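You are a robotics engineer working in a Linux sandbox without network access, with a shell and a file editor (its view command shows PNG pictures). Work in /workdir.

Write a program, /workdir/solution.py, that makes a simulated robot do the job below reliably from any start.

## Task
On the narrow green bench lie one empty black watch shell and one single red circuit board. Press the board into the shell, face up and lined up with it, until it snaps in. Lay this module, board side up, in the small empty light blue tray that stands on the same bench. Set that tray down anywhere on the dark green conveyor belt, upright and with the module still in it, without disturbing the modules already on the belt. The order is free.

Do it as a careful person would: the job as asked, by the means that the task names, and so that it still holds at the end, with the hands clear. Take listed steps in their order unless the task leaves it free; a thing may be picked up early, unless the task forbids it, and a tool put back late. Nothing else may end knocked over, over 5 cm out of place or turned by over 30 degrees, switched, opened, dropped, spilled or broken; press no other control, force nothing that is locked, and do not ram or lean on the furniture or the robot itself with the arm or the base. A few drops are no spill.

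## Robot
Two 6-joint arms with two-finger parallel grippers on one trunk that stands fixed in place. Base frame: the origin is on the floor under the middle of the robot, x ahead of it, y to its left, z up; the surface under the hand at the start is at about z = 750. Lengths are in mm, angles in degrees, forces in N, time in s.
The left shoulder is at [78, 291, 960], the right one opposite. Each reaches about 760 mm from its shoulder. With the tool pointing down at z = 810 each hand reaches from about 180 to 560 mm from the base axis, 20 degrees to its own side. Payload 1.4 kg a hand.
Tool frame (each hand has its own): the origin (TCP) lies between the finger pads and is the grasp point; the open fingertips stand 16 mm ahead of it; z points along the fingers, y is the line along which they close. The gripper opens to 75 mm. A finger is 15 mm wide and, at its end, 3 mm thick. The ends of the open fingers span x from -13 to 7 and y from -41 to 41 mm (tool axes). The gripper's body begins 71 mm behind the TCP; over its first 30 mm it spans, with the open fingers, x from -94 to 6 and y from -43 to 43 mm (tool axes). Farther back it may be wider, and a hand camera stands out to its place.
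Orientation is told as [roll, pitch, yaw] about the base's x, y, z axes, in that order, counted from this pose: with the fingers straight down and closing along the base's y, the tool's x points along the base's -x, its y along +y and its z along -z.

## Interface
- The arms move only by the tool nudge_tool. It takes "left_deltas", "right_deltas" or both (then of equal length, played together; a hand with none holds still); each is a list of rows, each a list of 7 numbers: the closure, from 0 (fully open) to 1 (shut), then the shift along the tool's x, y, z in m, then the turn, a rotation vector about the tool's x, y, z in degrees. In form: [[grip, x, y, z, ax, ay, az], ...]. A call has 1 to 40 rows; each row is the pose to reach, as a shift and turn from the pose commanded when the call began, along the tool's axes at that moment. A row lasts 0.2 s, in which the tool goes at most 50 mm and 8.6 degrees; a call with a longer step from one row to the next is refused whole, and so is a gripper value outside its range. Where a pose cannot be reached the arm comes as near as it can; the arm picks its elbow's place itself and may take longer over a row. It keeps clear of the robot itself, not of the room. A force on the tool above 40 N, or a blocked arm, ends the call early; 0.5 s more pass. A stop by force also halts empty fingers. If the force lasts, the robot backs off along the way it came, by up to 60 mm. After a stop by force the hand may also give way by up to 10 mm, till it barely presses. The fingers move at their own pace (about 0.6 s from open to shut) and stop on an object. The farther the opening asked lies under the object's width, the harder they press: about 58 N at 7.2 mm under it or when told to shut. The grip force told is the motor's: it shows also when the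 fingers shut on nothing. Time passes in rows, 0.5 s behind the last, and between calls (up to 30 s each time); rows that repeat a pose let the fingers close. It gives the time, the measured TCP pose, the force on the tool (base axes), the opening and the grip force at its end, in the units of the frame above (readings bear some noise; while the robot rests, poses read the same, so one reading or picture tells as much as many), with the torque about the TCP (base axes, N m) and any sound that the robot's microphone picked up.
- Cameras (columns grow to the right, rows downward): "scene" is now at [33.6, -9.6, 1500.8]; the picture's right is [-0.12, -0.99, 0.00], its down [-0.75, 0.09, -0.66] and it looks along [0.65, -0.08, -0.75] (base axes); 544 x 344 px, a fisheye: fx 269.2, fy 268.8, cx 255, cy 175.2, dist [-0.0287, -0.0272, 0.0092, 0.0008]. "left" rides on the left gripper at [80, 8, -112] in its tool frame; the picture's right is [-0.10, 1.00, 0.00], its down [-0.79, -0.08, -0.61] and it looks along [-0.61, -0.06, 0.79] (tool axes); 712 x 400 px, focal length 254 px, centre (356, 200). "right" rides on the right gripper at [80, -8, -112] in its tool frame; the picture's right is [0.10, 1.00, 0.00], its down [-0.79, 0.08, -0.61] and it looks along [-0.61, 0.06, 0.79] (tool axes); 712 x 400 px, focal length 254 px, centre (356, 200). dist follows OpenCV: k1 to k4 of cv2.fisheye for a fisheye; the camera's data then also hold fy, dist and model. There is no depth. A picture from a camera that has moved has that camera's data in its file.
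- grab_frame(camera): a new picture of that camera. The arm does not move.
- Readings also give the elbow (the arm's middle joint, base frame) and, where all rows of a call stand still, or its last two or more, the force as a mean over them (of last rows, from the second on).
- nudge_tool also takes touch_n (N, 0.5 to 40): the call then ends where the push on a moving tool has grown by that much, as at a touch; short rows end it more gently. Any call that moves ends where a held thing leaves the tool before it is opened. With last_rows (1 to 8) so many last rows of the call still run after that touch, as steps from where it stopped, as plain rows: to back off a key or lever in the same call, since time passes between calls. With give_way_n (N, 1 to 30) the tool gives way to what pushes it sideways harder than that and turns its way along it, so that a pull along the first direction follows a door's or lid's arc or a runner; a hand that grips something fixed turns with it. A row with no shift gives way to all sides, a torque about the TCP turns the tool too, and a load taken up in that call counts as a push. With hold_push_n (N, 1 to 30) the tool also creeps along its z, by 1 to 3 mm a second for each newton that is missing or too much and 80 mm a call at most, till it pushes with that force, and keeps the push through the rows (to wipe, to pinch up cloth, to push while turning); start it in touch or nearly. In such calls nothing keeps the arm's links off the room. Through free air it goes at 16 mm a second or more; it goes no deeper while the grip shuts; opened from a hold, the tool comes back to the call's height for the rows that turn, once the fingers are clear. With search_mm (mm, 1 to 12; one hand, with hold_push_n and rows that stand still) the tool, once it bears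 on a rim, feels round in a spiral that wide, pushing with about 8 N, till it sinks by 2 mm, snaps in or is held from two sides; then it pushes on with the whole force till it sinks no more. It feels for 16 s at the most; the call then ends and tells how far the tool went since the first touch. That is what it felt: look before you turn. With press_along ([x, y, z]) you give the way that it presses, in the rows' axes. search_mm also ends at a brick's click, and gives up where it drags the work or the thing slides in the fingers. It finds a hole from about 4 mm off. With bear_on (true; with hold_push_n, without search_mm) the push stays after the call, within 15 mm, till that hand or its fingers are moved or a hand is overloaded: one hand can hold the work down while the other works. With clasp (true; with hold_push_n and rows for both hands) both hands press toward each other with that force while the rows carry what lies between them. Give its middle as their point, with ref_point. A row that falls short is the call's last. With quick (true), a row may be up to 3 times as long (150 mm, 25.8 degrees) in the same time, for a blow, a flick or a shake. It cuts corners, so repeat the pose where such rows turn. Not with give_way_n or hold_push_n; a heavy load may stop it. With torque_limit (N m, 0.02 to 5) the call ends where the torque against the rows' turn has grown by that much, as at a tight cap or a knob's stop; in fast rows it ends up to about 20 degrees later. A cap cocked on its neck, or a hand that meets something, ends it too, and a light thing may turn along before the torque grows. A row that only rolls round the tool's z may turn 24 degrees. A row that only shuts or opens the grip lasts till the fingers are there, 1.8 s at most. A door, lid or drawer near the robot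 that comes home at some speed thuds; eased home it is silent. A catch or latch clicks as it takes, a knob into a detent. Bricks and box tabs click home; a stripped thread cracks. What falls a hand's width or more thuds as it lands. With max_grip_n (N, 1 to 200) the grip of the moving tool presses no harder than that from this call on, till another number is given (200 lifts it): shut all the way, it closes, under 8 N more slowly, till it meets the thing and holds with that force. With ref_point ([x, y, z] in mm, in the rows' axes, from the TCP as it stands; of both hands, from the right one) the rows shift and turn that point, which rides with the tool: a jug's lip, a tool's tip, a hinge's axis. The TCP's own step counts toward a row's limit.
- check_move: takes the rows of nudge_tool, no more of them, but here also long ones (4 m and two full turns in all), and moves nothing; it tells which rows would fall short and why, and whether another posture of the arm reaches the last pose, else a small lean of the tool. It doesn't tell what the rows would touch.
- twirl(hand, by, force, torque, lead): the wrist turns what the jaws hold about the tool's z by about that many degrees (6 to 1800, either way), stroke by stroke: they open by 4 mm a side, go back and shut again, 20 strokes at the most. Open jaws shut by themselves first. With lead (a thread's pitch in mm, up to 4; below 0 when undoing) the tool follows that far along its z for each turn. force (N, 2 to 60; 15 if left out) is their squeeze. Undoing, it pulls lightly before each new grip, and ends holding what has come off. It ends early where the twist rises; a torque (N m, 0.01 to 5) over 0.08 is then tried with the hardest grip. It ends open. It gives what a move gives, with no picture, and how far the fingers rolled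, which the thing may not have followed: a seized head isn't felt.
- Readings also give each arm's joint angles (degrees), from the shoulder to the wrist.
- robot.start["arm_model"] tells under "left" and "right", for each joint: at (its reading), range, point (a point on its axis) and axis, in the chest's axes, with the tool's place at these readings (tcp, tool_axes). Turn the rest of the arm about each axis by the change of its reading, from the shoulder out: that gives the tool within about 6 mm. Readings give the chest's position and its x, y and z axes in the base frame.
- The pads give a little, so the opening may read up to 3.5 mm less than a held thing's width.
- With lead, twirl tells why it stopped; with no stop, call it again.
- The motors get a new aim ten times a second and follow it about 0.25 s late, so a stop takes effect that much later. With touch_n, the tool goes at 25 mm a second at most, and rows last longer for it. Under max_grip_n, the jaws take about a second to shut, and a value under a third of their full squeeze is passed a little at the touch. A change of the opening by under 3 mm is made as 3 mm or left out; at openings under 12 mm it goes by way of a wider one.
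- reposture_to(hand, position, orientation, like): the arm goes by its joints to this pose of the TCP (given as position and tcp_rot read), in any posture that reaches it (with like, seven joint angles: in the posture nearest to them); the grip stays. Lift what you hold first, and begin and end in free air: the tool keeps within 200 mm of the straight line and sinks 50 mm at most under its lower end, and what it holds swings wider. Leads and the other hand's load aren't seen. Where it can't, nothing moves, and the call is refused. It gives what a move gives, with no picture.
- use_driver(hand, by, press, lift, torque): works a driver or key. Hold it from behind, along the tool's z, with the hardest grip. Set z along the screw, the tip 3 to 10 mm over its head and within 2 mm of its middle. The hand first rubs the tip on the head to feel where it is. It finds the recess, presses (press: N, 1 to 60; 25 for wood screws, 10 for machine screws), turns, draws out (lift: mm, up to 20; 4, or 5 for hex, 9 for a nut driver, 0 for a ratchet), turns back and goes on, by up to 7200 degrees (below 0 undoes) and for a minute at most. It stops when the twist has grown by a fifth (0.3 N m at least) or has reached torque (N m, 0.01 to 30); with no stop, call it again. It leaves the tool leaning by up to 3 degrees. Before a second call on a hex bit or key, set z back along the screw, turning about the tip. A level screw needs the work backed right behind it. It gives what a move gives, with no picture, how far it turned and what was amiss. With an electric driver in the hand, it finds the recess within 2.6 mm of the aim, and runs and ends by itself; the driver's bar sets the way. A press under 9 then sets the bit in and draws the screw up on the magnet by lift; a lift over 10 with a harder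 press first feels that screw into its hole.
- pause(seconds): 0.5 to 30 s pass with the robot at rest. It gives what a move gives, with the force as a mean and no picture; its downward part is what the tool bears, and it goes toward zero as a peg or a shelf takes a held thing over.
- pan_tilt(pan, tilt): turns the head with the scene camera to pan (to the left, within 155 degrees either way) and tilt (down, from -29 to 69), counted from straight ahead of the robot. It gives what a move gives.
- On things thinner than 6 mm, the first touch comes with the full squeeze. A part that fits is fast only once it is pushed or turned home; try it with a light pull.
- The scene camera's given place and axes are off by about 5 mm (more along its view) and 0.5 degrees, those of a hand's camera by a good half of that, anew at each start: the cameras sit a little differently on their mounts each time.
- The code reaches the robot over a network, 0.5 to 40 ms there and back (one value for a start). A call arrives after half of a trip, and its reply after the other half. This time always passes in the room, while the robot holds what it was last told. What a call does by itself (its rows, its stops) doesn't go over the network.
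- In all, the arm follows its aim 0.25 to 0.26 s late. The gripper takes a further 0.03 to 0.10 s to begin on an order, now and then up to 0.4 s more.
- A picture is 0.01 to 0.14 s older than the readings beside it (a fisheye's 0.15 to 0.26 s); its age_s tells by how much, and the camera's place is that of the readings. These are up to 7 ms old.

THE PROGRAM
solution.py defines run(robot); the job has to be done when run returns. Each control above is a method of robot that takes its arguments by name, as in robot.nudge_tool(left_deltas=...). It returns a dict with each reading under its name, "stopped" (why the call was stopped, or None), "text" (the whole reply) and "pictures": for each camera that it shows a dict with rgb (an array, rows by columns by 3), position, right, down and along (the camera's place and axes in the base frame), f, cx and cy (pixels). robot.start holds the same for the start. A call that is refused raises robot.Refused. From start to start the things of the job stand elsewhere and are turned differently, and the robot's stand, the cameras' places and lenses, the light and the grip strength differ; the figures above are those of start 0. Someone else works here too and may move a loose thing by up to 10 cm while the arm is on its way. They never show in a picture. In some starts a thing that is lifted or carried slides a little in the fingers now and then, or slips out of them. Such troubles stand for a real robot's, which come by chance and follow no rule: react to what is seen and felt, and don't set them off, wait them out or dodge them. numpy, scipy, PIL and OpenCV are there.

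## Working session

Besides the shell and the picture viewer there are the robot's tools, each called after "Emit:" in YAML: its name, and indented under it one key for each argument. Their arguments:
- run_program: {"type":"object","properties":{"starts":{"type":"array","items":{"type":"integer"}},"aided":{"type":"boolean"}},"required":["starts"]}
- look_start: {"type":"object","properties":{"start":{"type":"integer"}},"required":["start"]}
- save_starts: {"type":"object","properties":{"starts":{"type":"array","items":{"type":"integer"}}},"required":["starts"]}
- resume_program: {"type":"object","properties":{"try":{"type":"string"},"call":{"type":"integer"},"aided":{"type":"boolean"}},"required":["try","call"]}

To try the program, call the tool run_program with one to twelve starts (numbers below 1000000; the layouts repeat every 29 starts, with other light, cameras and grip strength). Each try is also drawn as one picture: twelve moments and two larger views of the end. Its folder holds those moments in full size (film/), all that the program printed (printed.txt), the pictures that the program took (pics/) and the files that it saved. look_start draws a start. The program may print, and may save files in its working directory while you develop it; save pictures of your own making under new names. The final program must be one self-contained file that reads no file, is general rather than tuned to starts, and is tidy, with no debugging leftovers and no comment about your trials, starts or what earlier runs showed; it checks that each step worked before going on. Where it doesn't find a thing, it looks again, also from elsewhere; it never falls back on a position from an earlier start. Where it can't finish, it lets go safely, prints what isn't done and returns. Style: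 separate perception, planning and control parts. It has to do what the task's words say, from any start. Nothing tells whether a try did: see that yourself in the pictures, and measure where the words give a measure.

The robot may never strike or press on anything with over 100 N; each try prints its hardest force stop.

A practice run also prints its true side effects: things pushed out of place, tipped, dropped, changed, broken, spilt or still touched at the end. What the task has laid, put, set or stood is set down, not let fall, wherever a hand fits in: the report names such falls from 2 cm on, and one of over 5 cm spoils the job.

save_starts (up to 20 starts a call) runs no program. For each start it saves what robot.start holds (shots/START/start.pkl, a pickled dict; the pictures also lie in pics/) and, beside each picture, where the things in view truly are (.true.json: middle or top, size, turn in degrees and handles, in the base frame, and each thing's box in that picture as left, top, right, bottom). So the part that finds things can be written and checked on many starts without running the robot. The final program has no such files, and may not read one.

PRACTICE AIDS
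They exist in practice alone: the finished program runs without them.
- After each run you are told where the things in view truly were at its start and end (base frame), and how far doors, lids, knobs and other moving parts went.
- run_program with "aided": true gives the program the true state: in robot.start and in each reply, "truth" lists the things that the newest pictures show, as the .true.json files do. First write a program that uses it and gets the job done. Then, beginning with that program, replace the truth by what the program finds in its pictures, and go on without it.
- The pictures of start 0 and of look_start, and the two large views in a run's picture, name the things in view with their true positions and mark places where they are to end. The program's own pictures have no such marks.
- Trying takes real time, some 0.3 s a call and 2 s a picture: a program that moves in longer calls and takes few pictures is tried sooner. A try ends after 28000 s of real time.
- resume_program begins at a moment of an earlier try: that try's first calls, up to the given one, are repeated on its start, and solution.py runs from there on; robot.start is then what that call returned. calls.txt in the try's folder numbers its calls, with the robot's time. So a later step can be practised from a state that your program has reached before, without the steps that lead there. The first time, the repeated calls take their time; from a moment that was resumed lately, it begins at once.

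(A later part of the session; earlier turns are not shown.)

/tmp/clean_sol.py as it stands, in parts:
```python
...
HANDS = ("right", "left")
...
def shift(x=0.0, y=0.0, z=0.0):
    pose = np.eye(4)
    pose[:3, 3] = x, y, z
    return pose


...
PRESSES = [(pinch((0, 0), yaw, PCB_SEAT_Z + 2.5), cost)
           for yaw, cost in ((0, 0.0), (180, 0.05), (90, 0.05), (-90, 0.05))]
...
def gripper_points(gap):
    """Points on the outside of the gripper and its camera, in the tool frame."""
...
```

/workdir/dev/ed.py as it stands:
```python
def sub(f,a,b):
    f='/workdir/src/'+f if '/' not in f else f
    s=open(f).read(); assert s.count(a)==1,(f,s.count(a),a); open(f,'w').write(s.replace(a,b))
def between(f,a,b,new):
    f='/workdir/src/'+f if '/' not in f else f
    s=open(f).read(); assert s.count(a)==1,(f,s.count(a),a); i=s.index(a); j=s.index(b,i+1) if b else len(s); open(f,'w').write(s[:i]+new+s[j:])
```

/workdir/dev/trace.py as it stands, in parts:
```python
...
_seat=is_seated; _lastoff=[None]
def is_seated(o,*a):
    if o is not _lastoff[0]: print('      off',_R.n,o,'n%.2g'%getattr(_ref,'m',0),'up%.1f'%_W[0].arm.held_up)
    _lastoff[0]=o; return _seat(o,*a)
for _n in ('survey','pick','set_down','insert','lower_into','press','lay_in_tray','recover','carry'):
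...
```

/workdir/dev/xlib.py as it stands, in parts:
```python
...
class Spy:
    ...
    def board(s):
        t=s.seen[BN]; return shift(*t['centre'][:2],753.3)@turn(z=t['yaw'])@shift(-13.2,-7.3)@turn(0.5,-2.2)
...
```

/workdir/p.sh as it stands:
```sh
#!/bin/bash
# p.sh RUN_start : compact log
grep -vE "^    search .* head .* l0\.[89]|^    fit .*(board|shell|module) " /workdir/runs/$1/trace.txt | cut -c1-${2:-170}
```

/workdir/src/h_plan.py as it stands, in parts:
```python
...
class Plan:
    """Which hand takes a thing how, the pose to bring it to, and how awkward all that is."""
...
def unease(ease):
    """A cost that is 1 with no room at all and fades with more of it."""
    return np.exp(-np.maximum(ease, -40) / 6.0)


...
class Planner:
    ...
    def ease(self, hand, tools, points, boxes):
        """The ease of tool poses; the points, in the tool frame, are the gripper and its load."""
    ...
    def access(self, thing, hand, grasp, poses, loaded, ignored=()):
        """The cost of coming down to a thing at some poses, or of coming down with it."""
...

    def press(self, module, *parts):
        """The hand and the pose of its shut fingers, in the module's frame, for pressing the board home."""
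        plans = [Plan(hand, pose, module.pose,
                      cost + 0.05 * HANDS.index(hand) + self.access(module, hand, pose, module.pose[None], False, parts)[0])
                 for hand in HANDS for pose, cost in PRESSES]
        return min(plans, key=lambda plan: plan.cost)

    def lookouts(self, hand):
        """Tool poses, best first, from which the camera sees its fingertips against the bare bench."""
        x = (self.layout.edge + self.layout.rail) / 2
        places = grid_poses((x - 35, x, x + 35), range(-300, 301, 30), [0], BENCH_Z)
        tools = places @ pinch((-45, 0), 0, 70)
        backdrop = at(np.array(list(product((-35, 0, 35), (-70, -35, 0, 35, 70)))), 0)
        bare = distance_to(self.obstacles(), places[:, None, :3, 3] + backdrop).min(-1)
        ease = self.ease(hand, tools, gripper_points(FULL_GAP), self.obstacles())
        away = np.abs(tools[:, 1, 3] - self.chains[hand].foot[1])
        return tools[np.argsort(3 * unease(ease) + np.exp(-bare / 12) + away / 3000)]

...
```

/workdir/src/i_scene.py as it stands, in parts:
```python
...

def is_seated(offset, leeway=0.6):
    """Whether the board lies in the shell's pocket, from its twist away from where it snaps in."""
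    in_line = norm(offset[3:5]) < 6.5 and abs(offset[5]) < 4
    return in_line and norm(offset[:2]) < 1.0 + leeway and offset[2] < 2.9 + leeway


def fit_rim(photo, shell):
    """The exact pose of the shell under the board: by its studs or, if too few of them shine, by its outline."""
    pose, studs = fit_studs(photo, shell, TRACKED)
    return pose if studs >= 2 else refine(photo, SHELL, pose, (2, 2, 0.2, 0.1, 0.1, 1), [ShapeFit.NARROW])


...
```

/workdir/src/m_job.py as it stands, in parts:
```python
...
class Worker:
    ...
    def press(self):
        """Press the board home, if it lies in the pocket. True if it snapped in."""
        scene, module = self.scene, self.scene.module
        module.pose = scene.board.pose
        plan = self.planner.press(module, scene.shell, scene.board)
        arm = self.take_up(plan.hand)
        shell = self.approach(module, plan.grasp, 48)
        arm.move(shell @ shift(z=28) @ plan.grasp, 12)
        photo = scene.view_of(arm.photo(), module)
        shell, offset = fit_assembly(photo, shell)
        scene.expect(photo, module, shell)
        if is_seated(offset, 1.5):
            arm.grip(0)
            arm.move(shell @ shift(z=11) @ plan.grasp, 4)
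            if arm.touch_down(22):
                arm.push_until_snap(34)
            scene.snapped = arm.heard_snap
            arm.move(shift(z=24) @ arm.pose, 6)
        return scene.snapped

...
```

```bash
cd /workdir; export OMP_NUM_THREADS=1; cat > /tmp/e.py <<'E'
exec(open('/workdir/dev/ed.py').read())
between('h_plan.py','    def press(self, module, *parts):','    def lookouts','''    def press(self, module, *parts):
        """The hand and the pose of its shut fingers, in the module's frame, for pressing the board home.

        To press, the soft arm is commanded far below the board. That pose, too, has to be clear of the robot.
        """
        plans, place = [], module.pose[None]
        for hand, (pose, cost) in product(HANDS, PRESSES):
            deep = self.ease(hand, shift(z=-45) @ place @ pose, gripper_points(0), [])
            cost += 0.05 * HANDS.index(hand) + (self.access(module, hand, pose, place, False, parts) + unease(deep))[0]
            plans.append(Plan(hand, pose, module.pose, cost))
        return min(plans, key=lambda plan: plan.cost)

''')
between('i_scene.py','def is_seated(','def fit_rim','''def is_seated(offset, leeway=1.0):
    """Whether the board lies in the shell's pocket, from its twist away from where it snaps in."""
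    x, y, height, roll, pitch, yaw = offset / leeway
    return np.hypot(x, y) < 1.6 and height < 3.5 and np.hypot(roll, pitch) < 6.5 and abs(yaw) < 4


''')
sub('m_job.py','is_seated(offset, 1.5)','is_seated(offset, leeway=1.6)')
sub('/workdir/dev/trace.py','def is_seated(o,*a):','def is_seated(o,**a):')
sub('/workdir/dev/trace.py','_seat(o,*a)','_seat(o,**a)')
E
python3 /tmp/e.py; ./mk.sh; cat dev/t23.py
```

```text
import sys; sys.path.insert(0,'/workdir')
from replay import *
import os,time; os.chdir('/workdir')
from dev.truth import truth
SN,BN,TN='wet-glued watch module','wet-glued red circuit board','small light blue tray'
s9=open('dev/t9.py').read(); exec(s9[s9.index('st=pickle'):s9.index('def sim')])
def sim(pl,th):
    shell,board,module,tray=th; o=''; worst=0; edge=999; ee=99; hi=0
    def rt(t,hand,grasp,goal,lift=22):
        nonlocal edge,ee,hi
        P,e=pl.route(hand,shift(z=20)@t.pose@grasp,shift(z=lift)@goal@grasp,t.width,t,inv(grasp))
        P=np.array(P)@inv(grasp)@t.walls[0].pose if t is not tray else np.array(P)@inv(grasp)
        edge=min(edge,P[:,0,3].min()-pl.layout.edge); ee=min(ee,e); 
        if t is not module: hi=max(hi,P[:,2,3].max()-750)
        return e
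    for k in range(5):
        hand,t,p=pl.prepare(*th)
        if t is None: break
        o+=f' {t.name[0]}{d(t.pose)}>{p.hand[0]}{d(p.goal)} {p.cost:.2f} e{rt(t,p.hand,p.grasp,p.goal):.0f};'; t.pose=p.goal; worst=max(worst,p.cost)
    else: o+=' LOOP'; worst=9
    a,b=pl.insertion(hand,board,shell,shell.pose[None])[0],pl.access(board,hand,board.grasps[0][0],board.pose[None],False)[0]
    V=Planner.VIEWINGS[pl.viewings(hand,board,shell,shell.pose[None]).argmin()]
    o+=f' ins {hand[0]} {a:.2f} pick {b:.2f} e{rt(board,hand,board.grasps[0][0],shell.pose@V,0):.0f}'
    module.pose=shell.pose; shell.pose=board.pose=None
    c=pl.press(module).cost; o+=f' press {c:.2f};'; worst=max(worst,a,b,c)
    for t,goals in ((module,lambda:pl.in_tray(module,tray)),(tray,lambda:pl.on_belt(tray))):
        for k in range(3):
            p,last=pl.next_move(t,*goals()); o+=f' {t.name[0]}>{p.hand[0]}{gi(t,p)}{d(p.goal)} {p.cost:.2f} e{rt(t,p.hand,p.grasp,p.goal,58 if last and t is module else 22):.0f}'; t.pose=p.goal; worst=max(worst,p.cost)
            if last: break
        else: o+=' LOOP'; worst=9
        module.pose=None
    return worst,edge,ee,hi,o
def displace(pl,th,rng,which):
    t=th[which]; P0=t.pose
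    for _ in range(200):
        a=rng.uniform(0,6.283); r=rng.uniform(60,100); t.pose=shift(r*np.cos(a),r*np.sin(a))@P0
        pts=apply(t.pose,t.points); low=pts[pts[:,2]<751]
        m=14 if which!=3 else -10
        if low[:,0].min()<pl.layout.edge+m or low[:,0].max()>pl.layout.rail-m: continue
        others=[b for x in (th[0],th[1]) if x is not t for b in x.boxes()]+pl.layout.boxes[1:3]
        if which!=3: others+=[Box(th[3].pose,TRAY_SIZE/2*[1,1,2])]
        inner=apply(t.pose,at(np.array(list(product(np.linspace(-80,80,9),np.linspace(-50,50,5)))),2)) if which==3 else pts
        if distance_to(others,np.vstack([low+[0,0,2],inner])).min()>15: return True
    t.pose=P0; return False
if __name__=='__main__':
  k=int(sys.argv[1]); rng=np.random.default_rng(k)
  for rep in range(int(sys.argv[2])):
   for s in range(29):
    for which in ([None] if k==0 else [(0,1,3)[(s+rep+k)%3]]):
      pl,th=world(s)
      if which is not None and not displace(pl,th,rng,which): continue
      head=f'{s} mv{which} s{d(th[0].pose)} b{d(th[1].pose)} t{d(th[3].pose)} edge{pl.layout.edge:.0f}'
      w,edge,ee,hi,o=sim(pl,th); print(f'{w:.2f} {edge:.0f} {ee:.0f} {hi:.0f} |',head,'|',o,flush=True)
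```

Emit:
run_program:
  starts: [208,200,201,202,203,204,205,206,207,209,210,211]
  aided: false

```text
start 208: the program ran to its end; ended at 243 s after 200 calls; force stops 0; side effects: none; picture: runs/029_start208/film.png
truly, at the start (base frame, mm): wet-glued watch module middle [303.0, -119.0, 755.0], turned -121.0 degrees; small light blue tray top [321.0, 50.0, 754.0], turned 99.0 degrees; small light blue tray middle [321.0, 50.0, 774.0], turned 99.0 degrees; green conveyor belt middle [665.0, 0.0, 711.0], turned 90.0 degrees; wet-glued red circuit board middle [363.0, -127.0, 754.0], turned 90.0 degrees; red circuit board middle [274.0, -386.0, 792.0], turned 118.0 degrees; red circuit board middle [243.0, -378.0, 779.0], turned 26.0 degrees; red circuit board middle [235.0, -389.0, 786.0], turned 68.0 degrees; red circuit board middle [332.0, -396.0, 782.0], turned 158.0 degrees; red circuit board middle [310.0, -397.0, 786.0], turned 84.0 degrees; red circuit board middle [229.0, -404.0, 794.0], turned -158.0 degrees; red circuit board middle [349.0, -412.0, 801.0], turned 38.0 degrees; red circuit board middle [255.0, -420.0, 789.0], turned 23.0 degrees; red circuit board middle [252.0, -412.0, 783.0], turned -45.0 degrees; red circuit board middle [253.0, -426.0, 786.0], turned -60.0 degrees; red circuit board middle [337.0, -418.0, 785.0], turned -24.0 degrees
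truly, at the end (base frame, mm): wet-glued watch module middle [606.0, 46.0, 755.0], turned 49.0 degrees; small light blue tray top [620.0, 67.0, 750.0], turned 50.0 degrees; small light blue tray middle [620.0, 67.0, 770.0], turned 50.0 degrees; green conveyor belt middle [665.0, 0.0, 711.0], turned 90.0 degrees; red circuit board middle [234.0, -493.0, 796.0], turned 111.0 degrees; red circuit board middle [229.0, -404.0, 794.0], turned -158.0 degrees; red circuit board middle [249.0, -483.0, 786.0], turned 137.0 degrees; red circuit board middle [253.0, -426.0, 786.0], turned -60.0 degrees; red circuit board middle [219.0, -519.0, 781.0], turned -176.0 degrees; red circuit board middle [249.0, -479.0, 780.0], turned 11.0 degrees; red circuit board middle [255.0, -420.0, 789.0], turned 23.0 degrees; red circuit board middle [226.0, -520.0, 776.0], turned -163.0 degrees; red circuit board middle [252.0, -412.0, 783.0], turned -45.0 degrees; red circuit board middle [251.0, -435.0, 775.0], turned -57.0 degrees; red circuit board middle [235.0, -389.0, 786.0], turned 68.0 degrees; red circuit board middle [263.0, -521.0, 788.0], turned -104.0 degrees
Trouble: the shell is no longer where it was
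Done: the tray stands on the belt with the module in it.
calls 200 t 242.5 cpu 43

start 200: the program ran to its end; ended at 169 s after 145 calls; force stops 0; side effects: none; picture: runs/029_start200/film.png
truly, at the start (base frame, mm): wet-glued watch module middle [371.0, -42.0, 755.0], turned 22.0 degrees; small light blue tray top [382.0, 251.0, 754.0], turned 50.0 degrees; small light blue tray middle [382.0, 251.0, 774.0], turned 50.0 degrees; green conveyor belt middle [715.0, 0.0, 711.0], turned 90.0 degrees; wet-glued red circuit board middle [413.0, -127.0, 754.0], turned 90.0 degrees; red circuit board middle [324.0, -386.0, 792.0], turned 118.0 degrees; red circuit board middle [285.0, -389.0, 786.0], turned 68.0 degrees; red circuit board middle [293.0, -378.0, 779.0], turned 26.0 degrees; red circuit board middle [360.0, -397.0, 786.0], turned 84.0 degrees; red circuit board middle [279.0, -404.0, 794.0], turned -158.0 degrees; red circuit board middle [382.0, -396.0, 782.0], turned 158.0 degrees; red circuit board middle [305.0, -420.0, 789.0], turned 23.0 degrees; red circuit board middle [302.0, -412.0, 783.0], turned -45.0 degrees; red circuit board middle [303.0, -426.0, 786.0], turned -60.0 degrees; red circuit board middle [399.0, -412.0, 801.0], turned 38.0 degrees; red circuit board middle [387.0, -418.0, 785.0], turned -24.0 degrees
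truly, at the end (base frame, mm): wet-glued watch module middle [624.0, 89.0, 755.0], turned -103.0 degrees; small light blue tray top [626.0, 62.0, 750.0], turned 79.0 degrees; small light blue tray middle [626.0, 62.0, 770.0], turned 79.0 degrees; green conveyor belt middle [715.0, 0.0, 711.0], turned 90.0 degrees; red circuit board middle [284.0, -493.0, 796.0], turned 111.0 degrees; red circuit board middle [269.0, -519.0, 781.0], turned -176.0 degrees; red circuit board middle [279.0, -404.0, 794.0], turned -158.0 degrees; red circuit board middle [299.0, -483.0, 786.0], turned 137.0 degrees; red circuit board middle [276.0, -520.0, 776.0], turned -163.0 degrees; red circuit board middle [299.0, -479.0, 780.0], turned 11.0 degrees; red circuit board middle [303.0, -426.0, 786.0], turned -60.0 degrees; red circuit board middle [285.0, -389.0, 786.0], turned 68.0 degrees; red circuit board middle [305.0, -420.0, 789.0], turned 23.0 degrees; red circuit board middle [302.0, -412.0, 783.0], turned -45.0 degrees; red circuit board middle [313.0, -521.0, 788.0], turned -104.0 degrees; red circuit board middle [301.0, -435.0, 775.0], turned -57.0 degrees
Done: the tray stands on the belt with the module in it.
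calls 145 t 169.1 cpu 30

start 201: the program ran to its end; ended at 200 s after 174 calls; force stops 0; side effects: none; picture: runs/029_start201/film.png
truly, at the start (base frame, mm): wet-glued watch module middle [422.0, -107.0, 755.0], turned 133.0 degrees; small light blue tray top [347.0, 170.0, 754.0], turned -22.0 degrees; small light blue tray middle [347.0, 170.0, 774.0], turned -22.0 degrees; green conveyor belt middle [666.0, -50.0, 711.0], turned 90.0 degrees; wet-glued red circuit board middle [362.0, -177.0, 754.0], turned 90.0 degrees; fitted red circuit board middle [569.0, 173.0, 752.0], turned -94.0 degrees; black watch module middle [578.0, 186.0, 751.0], turned -94.0 degrees; black charger block middle [611.0, 104.0, 1164.0], turned 90.0 degrees; black charging puck middle [611.0, 110.0, 1180.0], turned 82.0 degrees; fitted red circuit board middle [551.0, -258.0, 758.0], turned 125.0 degrees; red circuit board middle [274.0, -436.0, 792.0], turned 118.0 degrees; red circuit board middle [243.0, -428.0, 779.0], turned 26.0 degrees; red circuit board middle [235.0, -439.0, 786.0], turned 68.0 degrees; black watch module middle [553.0, -273.0, 751.0], turned 125.0 degrees; red circuit board middle [332.0, -446.0, 782.0], turned 158.0 degrees; red circuit board middle [310.0, -447.0, 786.0], turned 84.0 degrees
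truly, at the end (base frame, mm): wet-glued watch module middle [611.0, -91.0, 755.0], turned 121.0 degrees; small light blue tray top [606.0, -88.0, 750.0], turned -60.0 degrees; small light blue tray middle [606.0, -88.0, 770.0], turned -60.0 degrees; green conveyor belt middle [666.0, -50.0, 711.0], turned 90.0 degrees; red circuit board middle [229.0, -454.0, 794.0], turned -158.0 degrees; red circuit board middle [253.0, -476.0, 786.0], turned -60.0 degrees; red circuit board middle [235.0, -439.0, 786.0], turned 68.0 degrees; red circuit board middle [255.0, -470.0, 789.0], turned 23.0 degrees; red circuit board middle [252.0, -462.0, 783.0], turned -45.0 degrees; red circuit board middle [234.0, -543.0, 796.0], turned 111.0 degrees; red circuit board middle [274.0, -436.0, 792.0], turned 118.0 degrees; red circuit board middle [251.0, -486.0, 775.0], turned -57.0 degrees; red circuit board middle [249.0, -533.0, 786.0], turned 137.0 degrees; red circuit board middle [243.0, -428.0, 779.0], turned 26.0 degrees; red circuit board middle [248.0, -529.0, 780.0], turned 11.0 degrees; red circuit board middle [219.0, -569.0, 781.0], turned -176.0 degrees
Done: the tray stands on the belt with the module in it.
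calls 174 t 200.1 cpu 36

start 202: the program ran to its end; ended at 304 s after 246 calls; force stops 0; side effects: none; picture: runs/029_start202/film.png
truly, at the start (base frame, mm): wet-glued watch module middle [413.0, -73.0, 755.0], turned 8.0 degrees; small light blue tray top [346.0, 194.0, 754.0], turned 96.0 degrees; small light blue tray middle [346.0, 194.0, 774.0], turned 96.0 degrees; green conveyor belt middle [666.0, -50.0, 711.0], turned 90.0 degrees; wet-glued red circuit board middle [362.0, -177.0, 754.0], turned 90.0 degrees; fitted red circuit board middle [551.0, -258.0, 758.0], turned 125.0 degrees; fitted red circuit board middle [569.0, 173.0, 752.0], turned -94.0 degrees; black watch module middle [578.0, 186.0, 751.0], turned -94.0 degrees; black watch module middle [553.0, -273.0, 751.0], turned 125.0 degrees; red circuit board middle [274.0, -436.0, 792.0], turned 118.0 degrees; red circuit board middle [243.0, -428.0, 779.0], turned 26.0 degrees; red circuit board middle [235.0, -439.0, 786.0], turned 68.0 degrees; red circuit board middle [332.0, -446.0, 782.0], turned 158.0 degrees; red circuit board middle [310.0, -447.0, 786.0], turned 84.0 degrees; red circuit board middle [349.0, -463.0, 801.0], turned 38.0 degrees; black charger block middle [611.0, 104.0, 1164.0], turned 90.0 degrees
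truly, at the end (base frame, mm): wet-glued watch module middle [602.0, -20.0, 755.0], turned 84.0 degrees; small light blue tray top [581.0, 19.0, 750.0], turned -95.0 degrees; small light blue tray middle [581.0, 19.0, 770.0], turned -95.0 degrees; green conveyor belt middle [666.0, -50.0, 711.0], turned 90.0 degrees; red circuit board middle [229.0, -454.0, 794.0], turned -158.0 degrees; red circuit board middle [235.0, -439.0, 786.0], turned 68.0 degrees; red circuit board middle [253.0, -476.0, 786.0], turned -60.0 degrees; red circuit board middle [255.0, -470.0, 789.0], turned 23.0 degrees; red circuit board middle [274.0, -436.0, 792.0], turned 118.0 degrees; red circuit board middle [252.0, -462.0, 783.0], turned -45.0 degrees; red circuit board middle [243.0, -428.0, 779.0], turned 26.0 degrees; red circuit board middle [251.0, -486.0, 775.0], turned -57.0 degrees; red circuit board middle [234.0, -543.0, 796.0], turned 111.0 degrees; red circuit board middle [249.0, -533.0, 786.0], turned 137.0 degrees; red circuit board middle [248.0, -529.0, 780.0], turned 11.0 degrees; red circuit board middle [308.0, -494.0, 789.0], turned -180.0 degrees
Trouble: the shell is not under the hand
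Trouble: the tray is no longer where it was
Trouble: stopped in row 1 (left hand): the held thing left the tool; the commanded pose is now the measured one
Done: the tray stands on the belt with the module in it.
calls 246 t 304.2 cpu 55

start 203: the program ran to its end; ended at 227 s after 185 calls; force stops 0; side effects: none; picture: runs/029_start203/film.png
truly, at the start (base frame, mm): wet-glued watch module middle [258.0, -46.0, 755.0], turned 126.0 degrees; small light blue tray top [294.0, 184.0, 754.0], turned 165.0 degrees; small light blue tray middle [294.0, 184.0, 774.0], turned 165.0 degrees; green conveyor belt middle [666.0, 0.0, 711.0], turned 90.0 degrees; wet-glued red circuit board middle [362.0, -127.0, 754.0], turned 90.0 degrees; red circuit board middle [274.0, -386.0, 792.0], turned 118.0 degrees; red circuit board middle [243.0, -378.0, 779.0], turned 26.0 degrees; red circuit board middle [235.0, -389.0, 786.0], turned 68.0 degrees; red circuit board middle [332.0, -396.0, 782.0], turned 158.0 degrees; red circuit board middle [310.0, -397.0, 786.0], turned 84.0 degrees; fitted red circuit board middle [551.0, -208.0, 758.0], turned 125.0 degrees; red circuit board middle [349.0, -413.0, 801.0], turned 38.0 degrees; red circuit board middle [229.0, -404.0, 794.0], turned -158.0 degrees; fitted red circuit board middle [569.0, 223.0, 752.0], turned -94.0 degrees; black watch module middle [553.0, -223.0, 751.0], turned 125.0 degrees; red circuit board middle [337.0, -418.0, 785.0], turned -24.0 degrees
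truly, at the end (base frame, mm): wet-glued watch module middle [623.0, 40.0, 755.0], turned -134.0 degrees; small light blue tray top [610.0, 19.0, 750.0], turned 46.0 degrees; small light blue tray middle [610.0, 19.0, 770.0], turned 46.0 degrees; green conveyor belt middle [666.0, 0.0, 711.0], turned 90.0 degrees; red circuit board middle [234.0, -493.0, 796.0], turned 111.0 degrees; red circuit board middle [229.0, -404.0, 794.0], turned -158.0 degrees; red circuit board middle [249.0, -483.0, 786.0], turned 137.0 degrees; red circuit board middle [219.0, -519.0, 781.0], turned -176.0 degrees; red circuit board middle [253.0, -426.0, 786.0], turned -60.0 degrees; red circuit board middle [248.0, -479.0, 780.0], turned 11.0 degrees; red circuit board middle [226.0, -520.0, 776.0], turned -163.0 degrees; red circuit board middle [255.0, -420.0, 789.0], turned 23.0 degrees; red circuit board middle [252.0, -412.0, 783.0], turned -45.0 degrees; red circuit board middle [263.0, -522.0, 788.0], turned -104.0 degrees; red circuit board middle [251.0, -436.0, 775.0], turned -57.0 degrees; red circuit board middle [235.0, -389.0, 786.0], turned 68.0 degrees
Done: the tray stands on the belt with the module in it.
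calls 185 t 227.3 cpu 37

start 204: the program ran to its end; ended at 235 s after 200 calls; force stops 0; side effects: none; picture: runs/029_start204/film.png
truly, at the start (base frame, mm): wet-glued watch module middle [283.0, -3.0, 755.0], turned -101.0 degrees; small light blue tray top [341.0, 160.0, 754.0], turned -172.0 degrees; small light blue tray middle [341.0, 160.0, 774.0], turned -172.0 degrees; green conveyor belt middle [715.0, 0.0, 711.0], turned 90.0 degrees; wet-glued red circuit board middle [413.0, -127.0, 754.0], turned 90.0 degrees; red circuit board middle [324.0, -386.0, 792.0], turned 118.0 degrees; red circuit board middle [285.0, -389.0, 786.0], turned 68.0 degrees; red circuit board middle [293.0, -378.0, 779.0], turned 26.0 degrees; red circuit board middle [360.0, -397.0, 786.0], turned 84.0 degrees; red circuit board middle [279.0, -404.0, 794.0], turned -158.0 degrees; red circuit board middle [382.0, -396.0, 782.0], turned 158.0 degrees; red circuit board middle [305.0, -420.0, 789.0], turned 23.0 degrees; red circuit board middle [302.0, -412.0, 783.0], turned -45.0 degrees; red circuit board middle [303.0, -426.0, 786.0], turned -60.0 degrees; red circuit board middle [399.0, -412.0, 801.0], turned 38.0 degrees; red circuit board middle [387.0, -418.0, 785.0], turned -24.0 degrees
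truly, at the end (base frame, mm): wet-glued watch module middle [640.0, 97.0, 755.0], turned -24.0 degrees; small light blue tray top [654.0, 97.0, 750.0], turned 172.0 degrees; small light blue tray middle [654.0, 97.0, 770.0], turned 172.0 degrees; green conveyor belt middle [715.0, 0.0, 711.0], turned 90.0 degrees; red circuit board middle [284.0, -493.0, 796.0], turned 111.0 degrees; red circuit board middle [279.0, -404.0, 794.0], turned -158.0 degrees; red circuit board middle [269.0, -519.0, 781.0], turned -176.0 degrees; red circuit board middle [299.0, -483.0, 786.0], turned 137.0 degrees; red circuit board middle [285.0, -389.0, 786.0], turned 68.0 degrees; red circuit board middle [303.0, -426.0, 786.0], turned -60.0 degrees; red circuit board middle [276.0, -520.0, 776.0], turned -163.0 degrees; red circuit board middle [305.0, -420.0, 789.0], turned 23.0 degrees; red circuit board middle [299.0, -479.0, 780.0], turned 11.0 degrees; red circuit board middle [302.0, -412.0, 783.0], turned -45.0 degrees; red circuit board middle [301.0, -435.0, 775.0], turned -57.0 degrees; red circuit board middle [313.0, -521.0, 788.0], turned -104.0 degrees
Trouble: the tray is no longer where it was
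Trouble: stopped in row 6 (left hand): the arm was blocked; the commanded pose is now the measured one
Done: the tray stands on the belt with the module in it.
calls 200 t 235.2 cpu 39

start 205: the program ran to its end; ended at 177 s after 153 calls; force stops 0; side effects: none; picture: runs/029_start205/film.png
truly, at the start (base frame, mm): wet-glued watch module middle [314.0, -89.0, 755.0], turned -4.0 degrees; small light blue tray top [381.0, 60.0, 754.0], turned -100.0 degrees; small light blue tray middle [381.0, 60.0, 774.0], turned -100.0 degrees; green conveyor belt middle [716.0, 0.0, 711.0], turned 90.0 degrees; wet-glued red circuit board middle [412.0, -127.0, 754.0], turned 90.0 degrees; red circuit board middle [324.0, -386.0, 792.0], turned 118.0 degrees; red circuit board middle [285.0, -389.0, 786.0], turned 68.0 degrees; red circuit board middle [293.0, -378.0, 779.0], turned 26.0 degrees; red circuit board middle [360.0, -397.0, 786.0], turned 84.0 degrees; red circuit board middle [279.0, -404.0, 794.0], turned -158.0 degrees; red circuit board middle [382.0, -396.0, 782.0], turned 158.0 degrees; red circuit board middle [305.0, -420.0, 789.0], turned 23.0 degrees; red circuit board middle [302.0, -412.0, 783.0], turned -45.0 degrees; red circuit board middle [303.0, -426.0, 786.0], turned -60.0 degrees; red circuit board middle [399.0, -413.0, 801.0], turned 38.0 degrees; red circuit board middle [387.0, -418.0, 785.0], turned -24.0 degrees
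truly, at the end (base frame, mm): wet-glued watch module middle [625.0, 93.0, 755.0], turned -98.0 degrees; small light blue tray top [629.0, 66.0, 750.0], turned -99.0 degrees; small light blue tray middle [629.0, 66.0, 770.0], turned -99.0 degrees; green conveyor belt middle [716.0, 0.0, 711.0], turned 90.0 degrees; red circuit board middle [284.0, -493.0, 796.0], turned 111.0 degrees; red circuit board middle [269.0, -519.0, 781.0], turned -176.0 degrees; red circuit board middle [279.0, -404.0, 794.0], turned -158.0 degrees; red circuit board middle [299.0, -483.0, 786.0], turned 137.0 degrees; red circuit board middle [276.0, -520.0, 776.0], turned -163.0 degrees; red circuit board middle [298.0, -479.0, 780.0], turned 11.0 degrees; red circuit board middle [303.0, -426.0, 786.0], turned -60.0 degrees; red circuit board middle [285.0, -389.0, 786.0], turned 68.0 degrees; red circuit board middle [305.0, -420.0, 789.0], turned 23.0 degrees; red circuit board middle [302.0, -412.0, 783.0], turned -45.0 degrees; red circuit board middle [301.0, -436.0, 775.0], turned -57.0 degrees; red circuit board middle [313.0, -522.0, 788.0], turned -104.0 degrees
Done: the tray stands on the belt with the module in it.
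calls 153 t 177.1 cpu 32

start 206: the program ran to its end; ended at 181 s after 166 calls; force stops 0; side effects: none; picture: runs/029_start206/film.png
truly, at the start (base frame, mm): wet-glued watch module middle [471.0, -196.0, 755.0], turned 157.0 degrees; small light blue tray top [400.0, 25.0, 754.0], turned 144.0 degrees; small light blue tray middle [400.0, 25.0, 774.0], turned 144.0 degrees; green conveyor belt middle [716.0, -50.0, 711.0], turned 90.0 degrees; red circuit board middle [279.0, -454.0, 794.0], turned -158.0 degrees; red circuit board middle [284.0, -543.0, 796.0], turned 111.0 degrees; red circuit board middle [303.0, -476.0, 786.0], turned -60.0 degrees; red circuit board middle [299.0, -533.0, 786.0], turned 137.0 degrees; red circuit board middle [285.0, -439.0, 786.0], turned 68.0 degrees; red circuit board middle [305.0, -470.0, 789.0], turned 23.0 degrees; red circuit board middle [269.0, -569.0, 781.0], turned -176.0 degrees; red circuit board middle [302.0, -462.0, 783.0], turned -45.0 degrees; red circuit board middle [298.0, -529.0, 780.0], turned 11.0 degrees; red circuit board middle [301.0, -486.0, 775.0], turned -57.0 degrees; red circuit board middle [324.0, -436.0, 792.0], turned 118.0 degrees; red circuit board middle [276.0, -570.0, 776.0], turned -163.0 degrees
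truly, at the end (base frame, mm): wet-glued watch module middle [628.0, -52.0, 755.0], turned 100.0 degrees; small light blue tray top [620.0, -32.0, 750.0], turned 99.0 degrees; small light blue tray middle [620.0, -32.0, 770.0], turned 99.0 degrees; green conveyor belt middle [716.0, -50.0, 711.0], turned 90.0 degrees; red circuit board middle [279.0, -454.0, 794.0], turned -158.0 degrees; red circuit board middle [285.0, -439.0, 786.0], turned 68.0 degrees; red circuit board middle [284.0, -543.0, 796.0], turned 111.0 degrees; red circuit board middle [303.0, -476.0, 786.0], turned -60.0 degrees; red circuit board middle [305.0, -470.0, 789.0], turned 23.0 degrees; red circuit board middle [302.0, -462.0, 783.0], turned -45.0 degrees; red circuit board middle [293.0, -428.0, 779.0], turned 26.0 degrees; red circuit board middle [324.0, -436.0, 792.0], turned 118.0 degrees; red circuit board middle [299.0, -533.0, 786.0], turned 137.0 degrees; red circuit board middle [301.0, -486.0, 775.0], turned -57.0 degrees; red circuit board middle [269.0, -569.0, 781.0], turned -176.0 degrees; red circuit board middle [298.0, -529.0, 780.0], turned 11.0 degrees
Done: the tray stands on the belt with the module in it.
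calls 166 t 181.4 cpu 33

start 207: the program ran to its end; ended at 201 s after 160 calls; force stops 0; side effects: none; picture: runs/029_start207/film.png
truly, at the start (base frame, mm): wet-glued watch module middle [363.0, -24.0, 755.0], turned 12.0 degrees; small light blue tray top [359.0, 113.0, 754.0], turned 43.0 degrees; small light blue tray middle [359.0, 113.0, 774.0], turned 43.0 degrees; green conveyor belt middle [716.0, 0.0, 711.0], turned 90.0 degrees; wet-glued red circuit board middle [412.0, -127.0, 754.0], turned 90.0 degrees; red circuit board middle [324.0, -386.0, 792.0], turned 118.0 degrees; red circuit board middle [293.0, -378.0, 779.0], turned 26.0 degrees; red circuit board middle [285.0, -389.0, 786.0], turned 68.0 degrees; red circuit board middle [382.0, -396.0, 782.0], turned 158.0 degrees; red circuit board middle [360.0, -397.0, 786.0], turned 84.0 degrees; red circuit board middle [399.0, -413.0, 801.0], turned 38.0 degrees; red circuit board middle [279.0, -404.0, 794.0], turned -158.0 degrees; red circuit board middle [305.0, -420.0, 789.0], turned 23.0 degrees; red circuit board middle [387.0, -418.0, 785.0], turned -24.0 degrees; red circuit board middle [303.0, -426.0, 786.0], turned -60.0 degrees; red circuit board middle [302.0, -412.0, 783.0], turned -45.0 degrees
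truly, at the end (base frame, mm): wet-glued watch module middle [650.0, 6.0, 755.0], turned 81.0 degrees; small light blue tray top [635.0, 63.0, 750.0], turned -99.0 degrees; small light blue tray middle [635.0, 63.0, 770.0], turned -99.0 degrees; green conveyor belt middle [716.0, 0.0, 711.0], turned 90.0 degrees; red circuit board middle [284.0, -493.0, 796.0], turned 111.0 degrees; red circuit board middle [279.0, -404.0, 794.0], turned -158.0 degrees; red circuit board middle [269.0, -519.0, 781.0], turned -176.0 degrees; red circuit board middle [299.0, -483.0, 786.0], turned 137.0 degrees; red circuit board middle [276.0, -520.0, 776.0], turned -163.0 degrees; red circuit board middle [303.0, -426.0, 786.0], turned -60.0 degrees; red circuit board middle [285.0, -389.0, 786.0], turned 68.0 degrees; red circuit board middle [298.0, -479.0, 780.0], turned 11.0 degrees; red circuit board middle [305.0, -420.0, 789.0], turned 23.0 degrees; red circuit board middle [302.0, -412.0, 783.0], turned -45.0 degrees; red circuit board middle [301.0, -436.0, 775.0], turned -57.0 degrees; red circuit board middle [313.0, -522.0, 788.0], turned -104.0 degrees
Done: the tray stands on the belt with the module in it.
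calls 160 t 200.6 cpu 34

start 209: the program ran to its end; ended at 221 s after 187 calls; force stops 0; side effects: none; picture: runs/029_start209/film.png
truly, at the start (base frame, mm): wet-glued watch module middle [381.0, -60.0, 755.0], turned 163.0 degrees; small light blue tray top [336.0, 160.0, 754.0], turned 99.0 degrees; small light blue tray middle [336.0, 160.0, 774.0], turned 99.0 degrees; green conveyor belt middle [666.0, -50.0, 711.0], turned 90.0 degrees; wet-glued red circuit board middle [362.0, -177.0, 754.0], turned 90.0 degrees; red circuit board middle [274.0, -436.0, 792.0], turned 118.0 degrees; red circuit board middle [332.0, -446.0, 782.0], turned 158.0 degrees; red circuit board middle [310.0, -447.0, 786.0], turned 84.0 degrees; red circuit board middle [349.0, -463.0, 801.0], turned 38.0 degrees; red circuit board middle [243.0, -428.0, 779.0], turned 26.0 degrees; red circuit board middle [235.0, -439.0, 786.0], turned 68.0 degrees; fitted red circuit board middle [551.0, -258.0, 758.0], turned 125.0 degrees; fitted red circuit board middle [569.0, 173.0, 752.0], turned -94.0 degrees; red circuit board middle [392.0, -460.0, 782.0], turned 144.0 degrees; red circuit board middle [337.0, -468.0, 785.0], turned -24.0 degrees; black watch module middle [553.0, -273.0, 751.0], turned 125.0 degrees
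truly, at the end (base frame, mm): wet-glued watch module middle [643.0, 36.0, 755.0], turned -141.0 degrees; small light blue tray top [629.0, 12.0, 750.0], turned 42.0 degrees; small light blue tray middle [629.0, 12.0, 770.0], turned 42.0 degrees; green conveyor belt middle [666.0, -50.0, 711.0], turned 90.0 degrees; red circuit board middle [229.0, -454.0, 794.0], turned -158.0 degrees; red circuit board middle [235.0, -439.0, 786.0], turned 68.0 degrees; red circuit board middle [253.0, -476.0, 786.0], turned -60.0 degrees; red circuit board middle [255.0, -470.0, 789.0], turned 23.0 degrees; red circuit board middle [274.0, -436.0, 792.0], turned 118.0 degrees; red circuit board middle [252.0, -462.0, 783.0], turned -45.0 degrees; red circuit board middle [243.0, -428.0, 779.0], turned 26.0 degrees; red circuit board middle [251.0, -486.0, 775.0], turned -57.0 degrees; red circuit board middle [234.0, -543.0, 796.0], turned 111.0 degrees; red circuit board middle [249.0, -533.0, 786.0], turned 137.0 degrees; red circuit board middle [248.0, -529.0, 780.0], turned 11.0 degrees; red circuit board middle [308.0, -494.0, 789.0], turned -180.0 degrees
Done: the tray stands on the belt with the module in it.
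calls 187 t 221.3 cpu 37

start 210: the program ran to its end; ended at 202 s after 168 calls; force stops 0; side effects: none; picture: runs/029_start210/film.png
truly, at the start (base frame, mm): wet-glued watch module middle [316.0, -192.0, 755.0], turned -156.0 degrees; small light blue tray top [309.0, -18.0, 754.0], turned 102.0 degrees; small light blue tray middle [309.0, -18.0, 774.0], turned 102.0 degrees; green conveyor belt middle [666.0, -150.0, 711.0], turned 90.0 degrees; wet-glued red circuit board middle [362.0, -277.0, 754.0], turned 90.0 degrees; red circuit board middle [274.0, -536.0, 792.0], turned 118.0 degrees; red circuit board middle [243.0, -528.0, 779.0], turned 26.0 degrees; fitted red circuit board middle [551.0, -358.0, 758.0], turned 125.0 degrees; red circuit board middle [235.0, -539.0, 786.0], turned 68.0 degrees; red circuit board middle [332.0, -546.0, 782.0], turned 158.0 degrees; red circuit board middle [310.0, -547.0, 786.0], turned 84.0 degrees; fitted red circuit board middle [569.0, 73.0, 752.0], turned -94.0 degrees; red circuit board middle [349.0, -563.0, 801.0], turned 38.0 degrees; black watch module middle [553.0, -373.0, 751.0], turned 125.0 degrees; black watch module middle [578.0, 86.0, 751.0], turned -94.0 degrees; red circuit board middle [229.0, -554.0, 794.0], turned -158.0 degrees
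truly, at the end (base frame, mm): wet-glued watch module middle [564.0, -193.0, 755.0], turned -5.0 degrees; small light blue tray top [591.0, -192.0, 750.0], turned -4.0 degrees; small light blue tray middle [591.0, -192.0, 770.0], turned -4.0 degrees; green conveyor belt middle [666.0, -150.0, 711.0], turned 90.0 degrees; red circuit board middle [235.0, -539.0, 786.0], turned 68.0 degrees; red circuit board middle [274.0, -536.0, 792.0], turned 118.0 degrees; red circuit board middle [229.0, -554.0, 794.0], turned -158.0 degrees; red circuit board middle [243.0, -528.0, 779.0], turned 26.0 degrees; red circuit board middle [255.0, -570.0, 789.0], turned 23.0 degrees; red circuit board middle [253.0, -576.0, 786.0], turned -60.0 degrees; red circuit board middle [252.0, -562.0, 783.0], turned -45.0 degrees; red circuit board middle [251.0, -586.0, 775.0], turned -57.0 degrees; red circuit board middle [310.0, -547.0, 786.0], turned 84.0 degrees; red circuit board middle [332.0, -546.0, 782.0], turned 158.0 degrees; black tweezers middle [300.0, 400.0, 755.0], turned 90.0 degrees; red circuit board middle [349.0, -563.0, 801.0], turned 38.0 degrees
Done: the tray stands on the belt with the module in it.
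calls 168 t 202.0 cpu 36

start 211: the program ran to its end; ended at 168 s after 151 calls; force stops 0; side effects: none; picture: runs/029_start211/film.png
truly, at the start (base frame, mm): wet-glued watch module middle [324.0, -47.0, 755.0], turned 143.0 degrees; small light blue tray top [410.0, 177.0, 754.0], turned -110.0 degrees; small light blue tray middle [410.0, 177.0, 774.0], turned -110.0 degrees; green conveyor belt middle [715.0, 0.0, 711.0], turned 90.0 degrees; wet-glued red circuit board middle [413.0, -127.0, 754.0], turned 90.0 degrees; red circuit board middle [324.0, -386.0, 792.0], turned 118.0 degrees; red circuit board middle [285.0, -389.0, 786.0], turned 68.0 degrees; red circuit board middle [293.0, -378.0, 779.0], turned 26.0 degrees; red circuit board middle [360.0, -397.0, 786.0], turned 84.0 degrees; red circuit board middle [382.0, -396.0, 782.0], turned 158.0 degrees; red circuit board middle [279.0, -404.0, 794.0], turned -158.0 degrees; red circuit board middle [305.0, -420.0, 789.0], turned 23.0 degrees; red circuit board middle [302.0, -412.0, 783.0], turned -45.0 degrees; red circuit board middle [303.0, -426.0, 786.0], turned -60.0 degrees; red circuit board middle [399.0, -412.0, 801.0], turned 38.0 degrees; red circuit board middle [387.0, -418.0, 785.0], turned -24.0 degrees
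truly, at the end (base frame, mm): wet-glued watch module middle [655.0, 50.0, 755.0], turned 69.0 degrees; small light blue tray top [636.0, 68.0, 750.0], turned -99.0 degrees; small light blue tray middle [636.0, 68.0, 770.0], turned -99.0 degrees; green conveyor belt middle [715.0, 0.0, 711.0], turned 90.0 degrees; red circuit board middle [284.0, -493.0, 796.0], turned 111.0 degrees; red circuit board middle [269.0, -519.0, 781.0], turned -176.0 degrees; red circuit board middle [279.0, -404.0, 794.0], turned -158.0 degrees; red circuit board middle [299.0, -483.0, 786.0], turned 137.0 degrees; red circuit board middle [276.0, -520.0, 776.0], turned -163.0 degrees; red circuit board middle [299.0, -479.0, 780.0], turned 11.0 degrees; red circuit board middle [303.0, -426.0, 786.0], turned -60.0 degrees; red circuit board middle [285.0, -389.0, 786.0], turned 68.0 degrees; red circuit board middle [305.0, -420.0, 789.0], turned 23.0 degrees; red circuit board middle [302.0, -412.0, 783.0], turned -45.0 degrees; red circuit board middle [313.0, -521.0, 788.0], turned -104.0 degrees; red circuit board middle [286.0, -527.0, 779.0], turned -76.0 degrees
Done: the tray stands on the belt with the module in it.
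calls 151 t 168.2 cpu 28
```

```bash
cd /workdir; ./p.sh 029_start204 200 | grep -vE "^      off|push" | tail -60; grep -c "heard: snap" runs/029*/trace.txt
```

```text
>> 16 t23 survey 
    route left (200.0,460.0,960.0 t0.0,0.0 y-150.0) 25 e12
    search 20 head board (419.4,248.7,754.0 t0.0,0.0 y-180.0) l0.49
    search 20 head shell (412.9,244.3,754.0 t0.0,0.0 y-170.0) l0.51
>> 20 t30 carry shell right (330.8,30.0,750.0 t0.0,0.0 y-60.0) c0.38 
>> 20 t30 pick shell right  
    mount [0.01 0.31 1.85]
    search 32 hand shell (275.9,10.6,750.0 t0.0,0.0 y-100.0) l0.86
    shut 40 32.2
>> 45 t61 set_down  
    touch True 10.6 [-3.0, -3.2, 3.4]
>> 56 t72 pick board right  
    search 60 hand board (418.0,-135.4,750.0 t0.0,0.0 y90.0) l0.93
    shut 68 15.9
>> 70 t85 insert 
    search 74 hand shell (337.9,34.1,750.0 t0.0,0.0 y-60.0) l0.69
    studs 76 4 [ 0.1 -0.   0.1  0.5  0.1  0.1]
>> 76 t95 lower_into  
>> 108 t119 press 
    search 114 hand module (336.2,12.1,750.0 t0.0,0.0 y-60.0) l0.93
    studs 116 3 [ 0.9 -0.3 -1.2 -0.2  0.  -0.7]
    shut 117 0.0
    touch True 8.2 [0.2, 0.0, 3.2]
   !! 130 nudge_tool ['heard: snap']
    route left (393.0,214.5,792.9 t-2.2,-0.3 y-176.8) 11 e12
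>> 132 t152 lay_in_tray left (359.2,215.6,754.0 t0.0,0.0 y-5.0) c0.30 
>> 132 t152 pick module left  
    search 136 hand module (336.2,13.4,750.0 t0.0,0.0 y-60.0) l0.95
    shut 144 15.9
    slide 149 (364.3,219.0,750.0 t0.0,0.0 y-177.0) 0.91
    fit 149 tray (362.1,220.5,746.5 t-1.4,0.1 y-175.0) moved [ 2.1 -1.6 -3.5  0.2  1.4  2. ]
    fit 152 tray (362.2,219.7,746.5 t-1.4,0.1 y-175.3) moved [-0.   0.8  0.  -0.  -0.1 -0.3]
>> 152 t174 set_down  
    touch True 11.3 [3.6, -0.4, 1.8]
>> 163 t186 survey 
   !! 164 nudge_tool ['the left forearm leant on something, up to 30 N', 'stopped in row 6 (left hand): the arm was blocked; the commanded pose is now the measured one']
Trouble: stopped in row 6 (left hand): the arm was blocked; the commanded pose is now the measured one
>> 164 t188 recover  
>> 166 t190 survey 
   !! 167 nudge_tool ['the left forearm leant on something, up to 7 N']
    search 169 head module (537.2,278.9,750.0 t0.0,0.0 y0.0) l0.59
    route left (573.4,104.7,811.0 t14.6,-2.6 y80.0) 15 e11
>> 169 t194 carry tray left (656.6,90.0,746.0 t0.0,0.0 y170.0) c0.40 
>> 169 t194 pick tray left  
    route left (288.0,205.5,861.0 t14.6,2.6 y100.0) 25 e9
    slide 174 (365.6,212.1,750.0 t0.0,0.0 y-177.0) 0.88
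    fit 174 tray (362.7,213.5,749.2 t0.5,0.2 y-175.6) moved [ 2.8 -1.5 -0.8  0.2 -0.5  1.4]
    fit 177 tray (363.1,213.0,748.8 t0.1,0.4 y-175.4) moved [-0.3  0.5 -0.4  0.2  0.4  0.2]
    fit 179 tray (362.7,213.0,749.0 t-0.0,0.5 y-175.4) moved [0.3 0.  0.2 0.1 0.1 0. ]
    shut 180 6.1
    fit 182 tray (355.7,215.0,764.7 t0.8,0.4 y-175.5) moved [ 1.3 -0.3 -0.7  0.2  0.2 -0.1]
    route left (574.9,104.8,810.2 t14.9,-2.3 y79.8) 16 e11
    fit 185 tray (653.8,90.9,764.5 t1.1,0.3 y170.0) moved [ 0.2  0.3 -0.3  0.3 -0.2 -0.1]
>> 185 t215 set_down  
    touch True 7.8 [-0.4, 0.8, 3.4]
>> 196 t226 survey 
    route left (200.0,460.0,960.0 t0.0,0.0 y-150.0) 33 e5
    search 200 head module (537.2,281.1,750.0 t0.0,0.0 y0.0) l0.60
Done: the tray stands on the belt with the module in it.
calls 200 t 235.2 cpu 39
runs/029_start200/trace.txt:1
runs/029_start201/trace.txt:1
runs/029_start202/trace.txt:1
runs/029_start203/trace.txt:1
runs/029_start204/trace.txt:1
runs/029_start205/trace.txt:1
runs/029_start206/trace.txt:1
runs/029_start207/trace.txt:1
runs/029_start208/trace.txt:1
runs/029_start209/trace.txt:1
runs/029_start210/trace.txt:1
runs/029_start211/trace.txt:1
```

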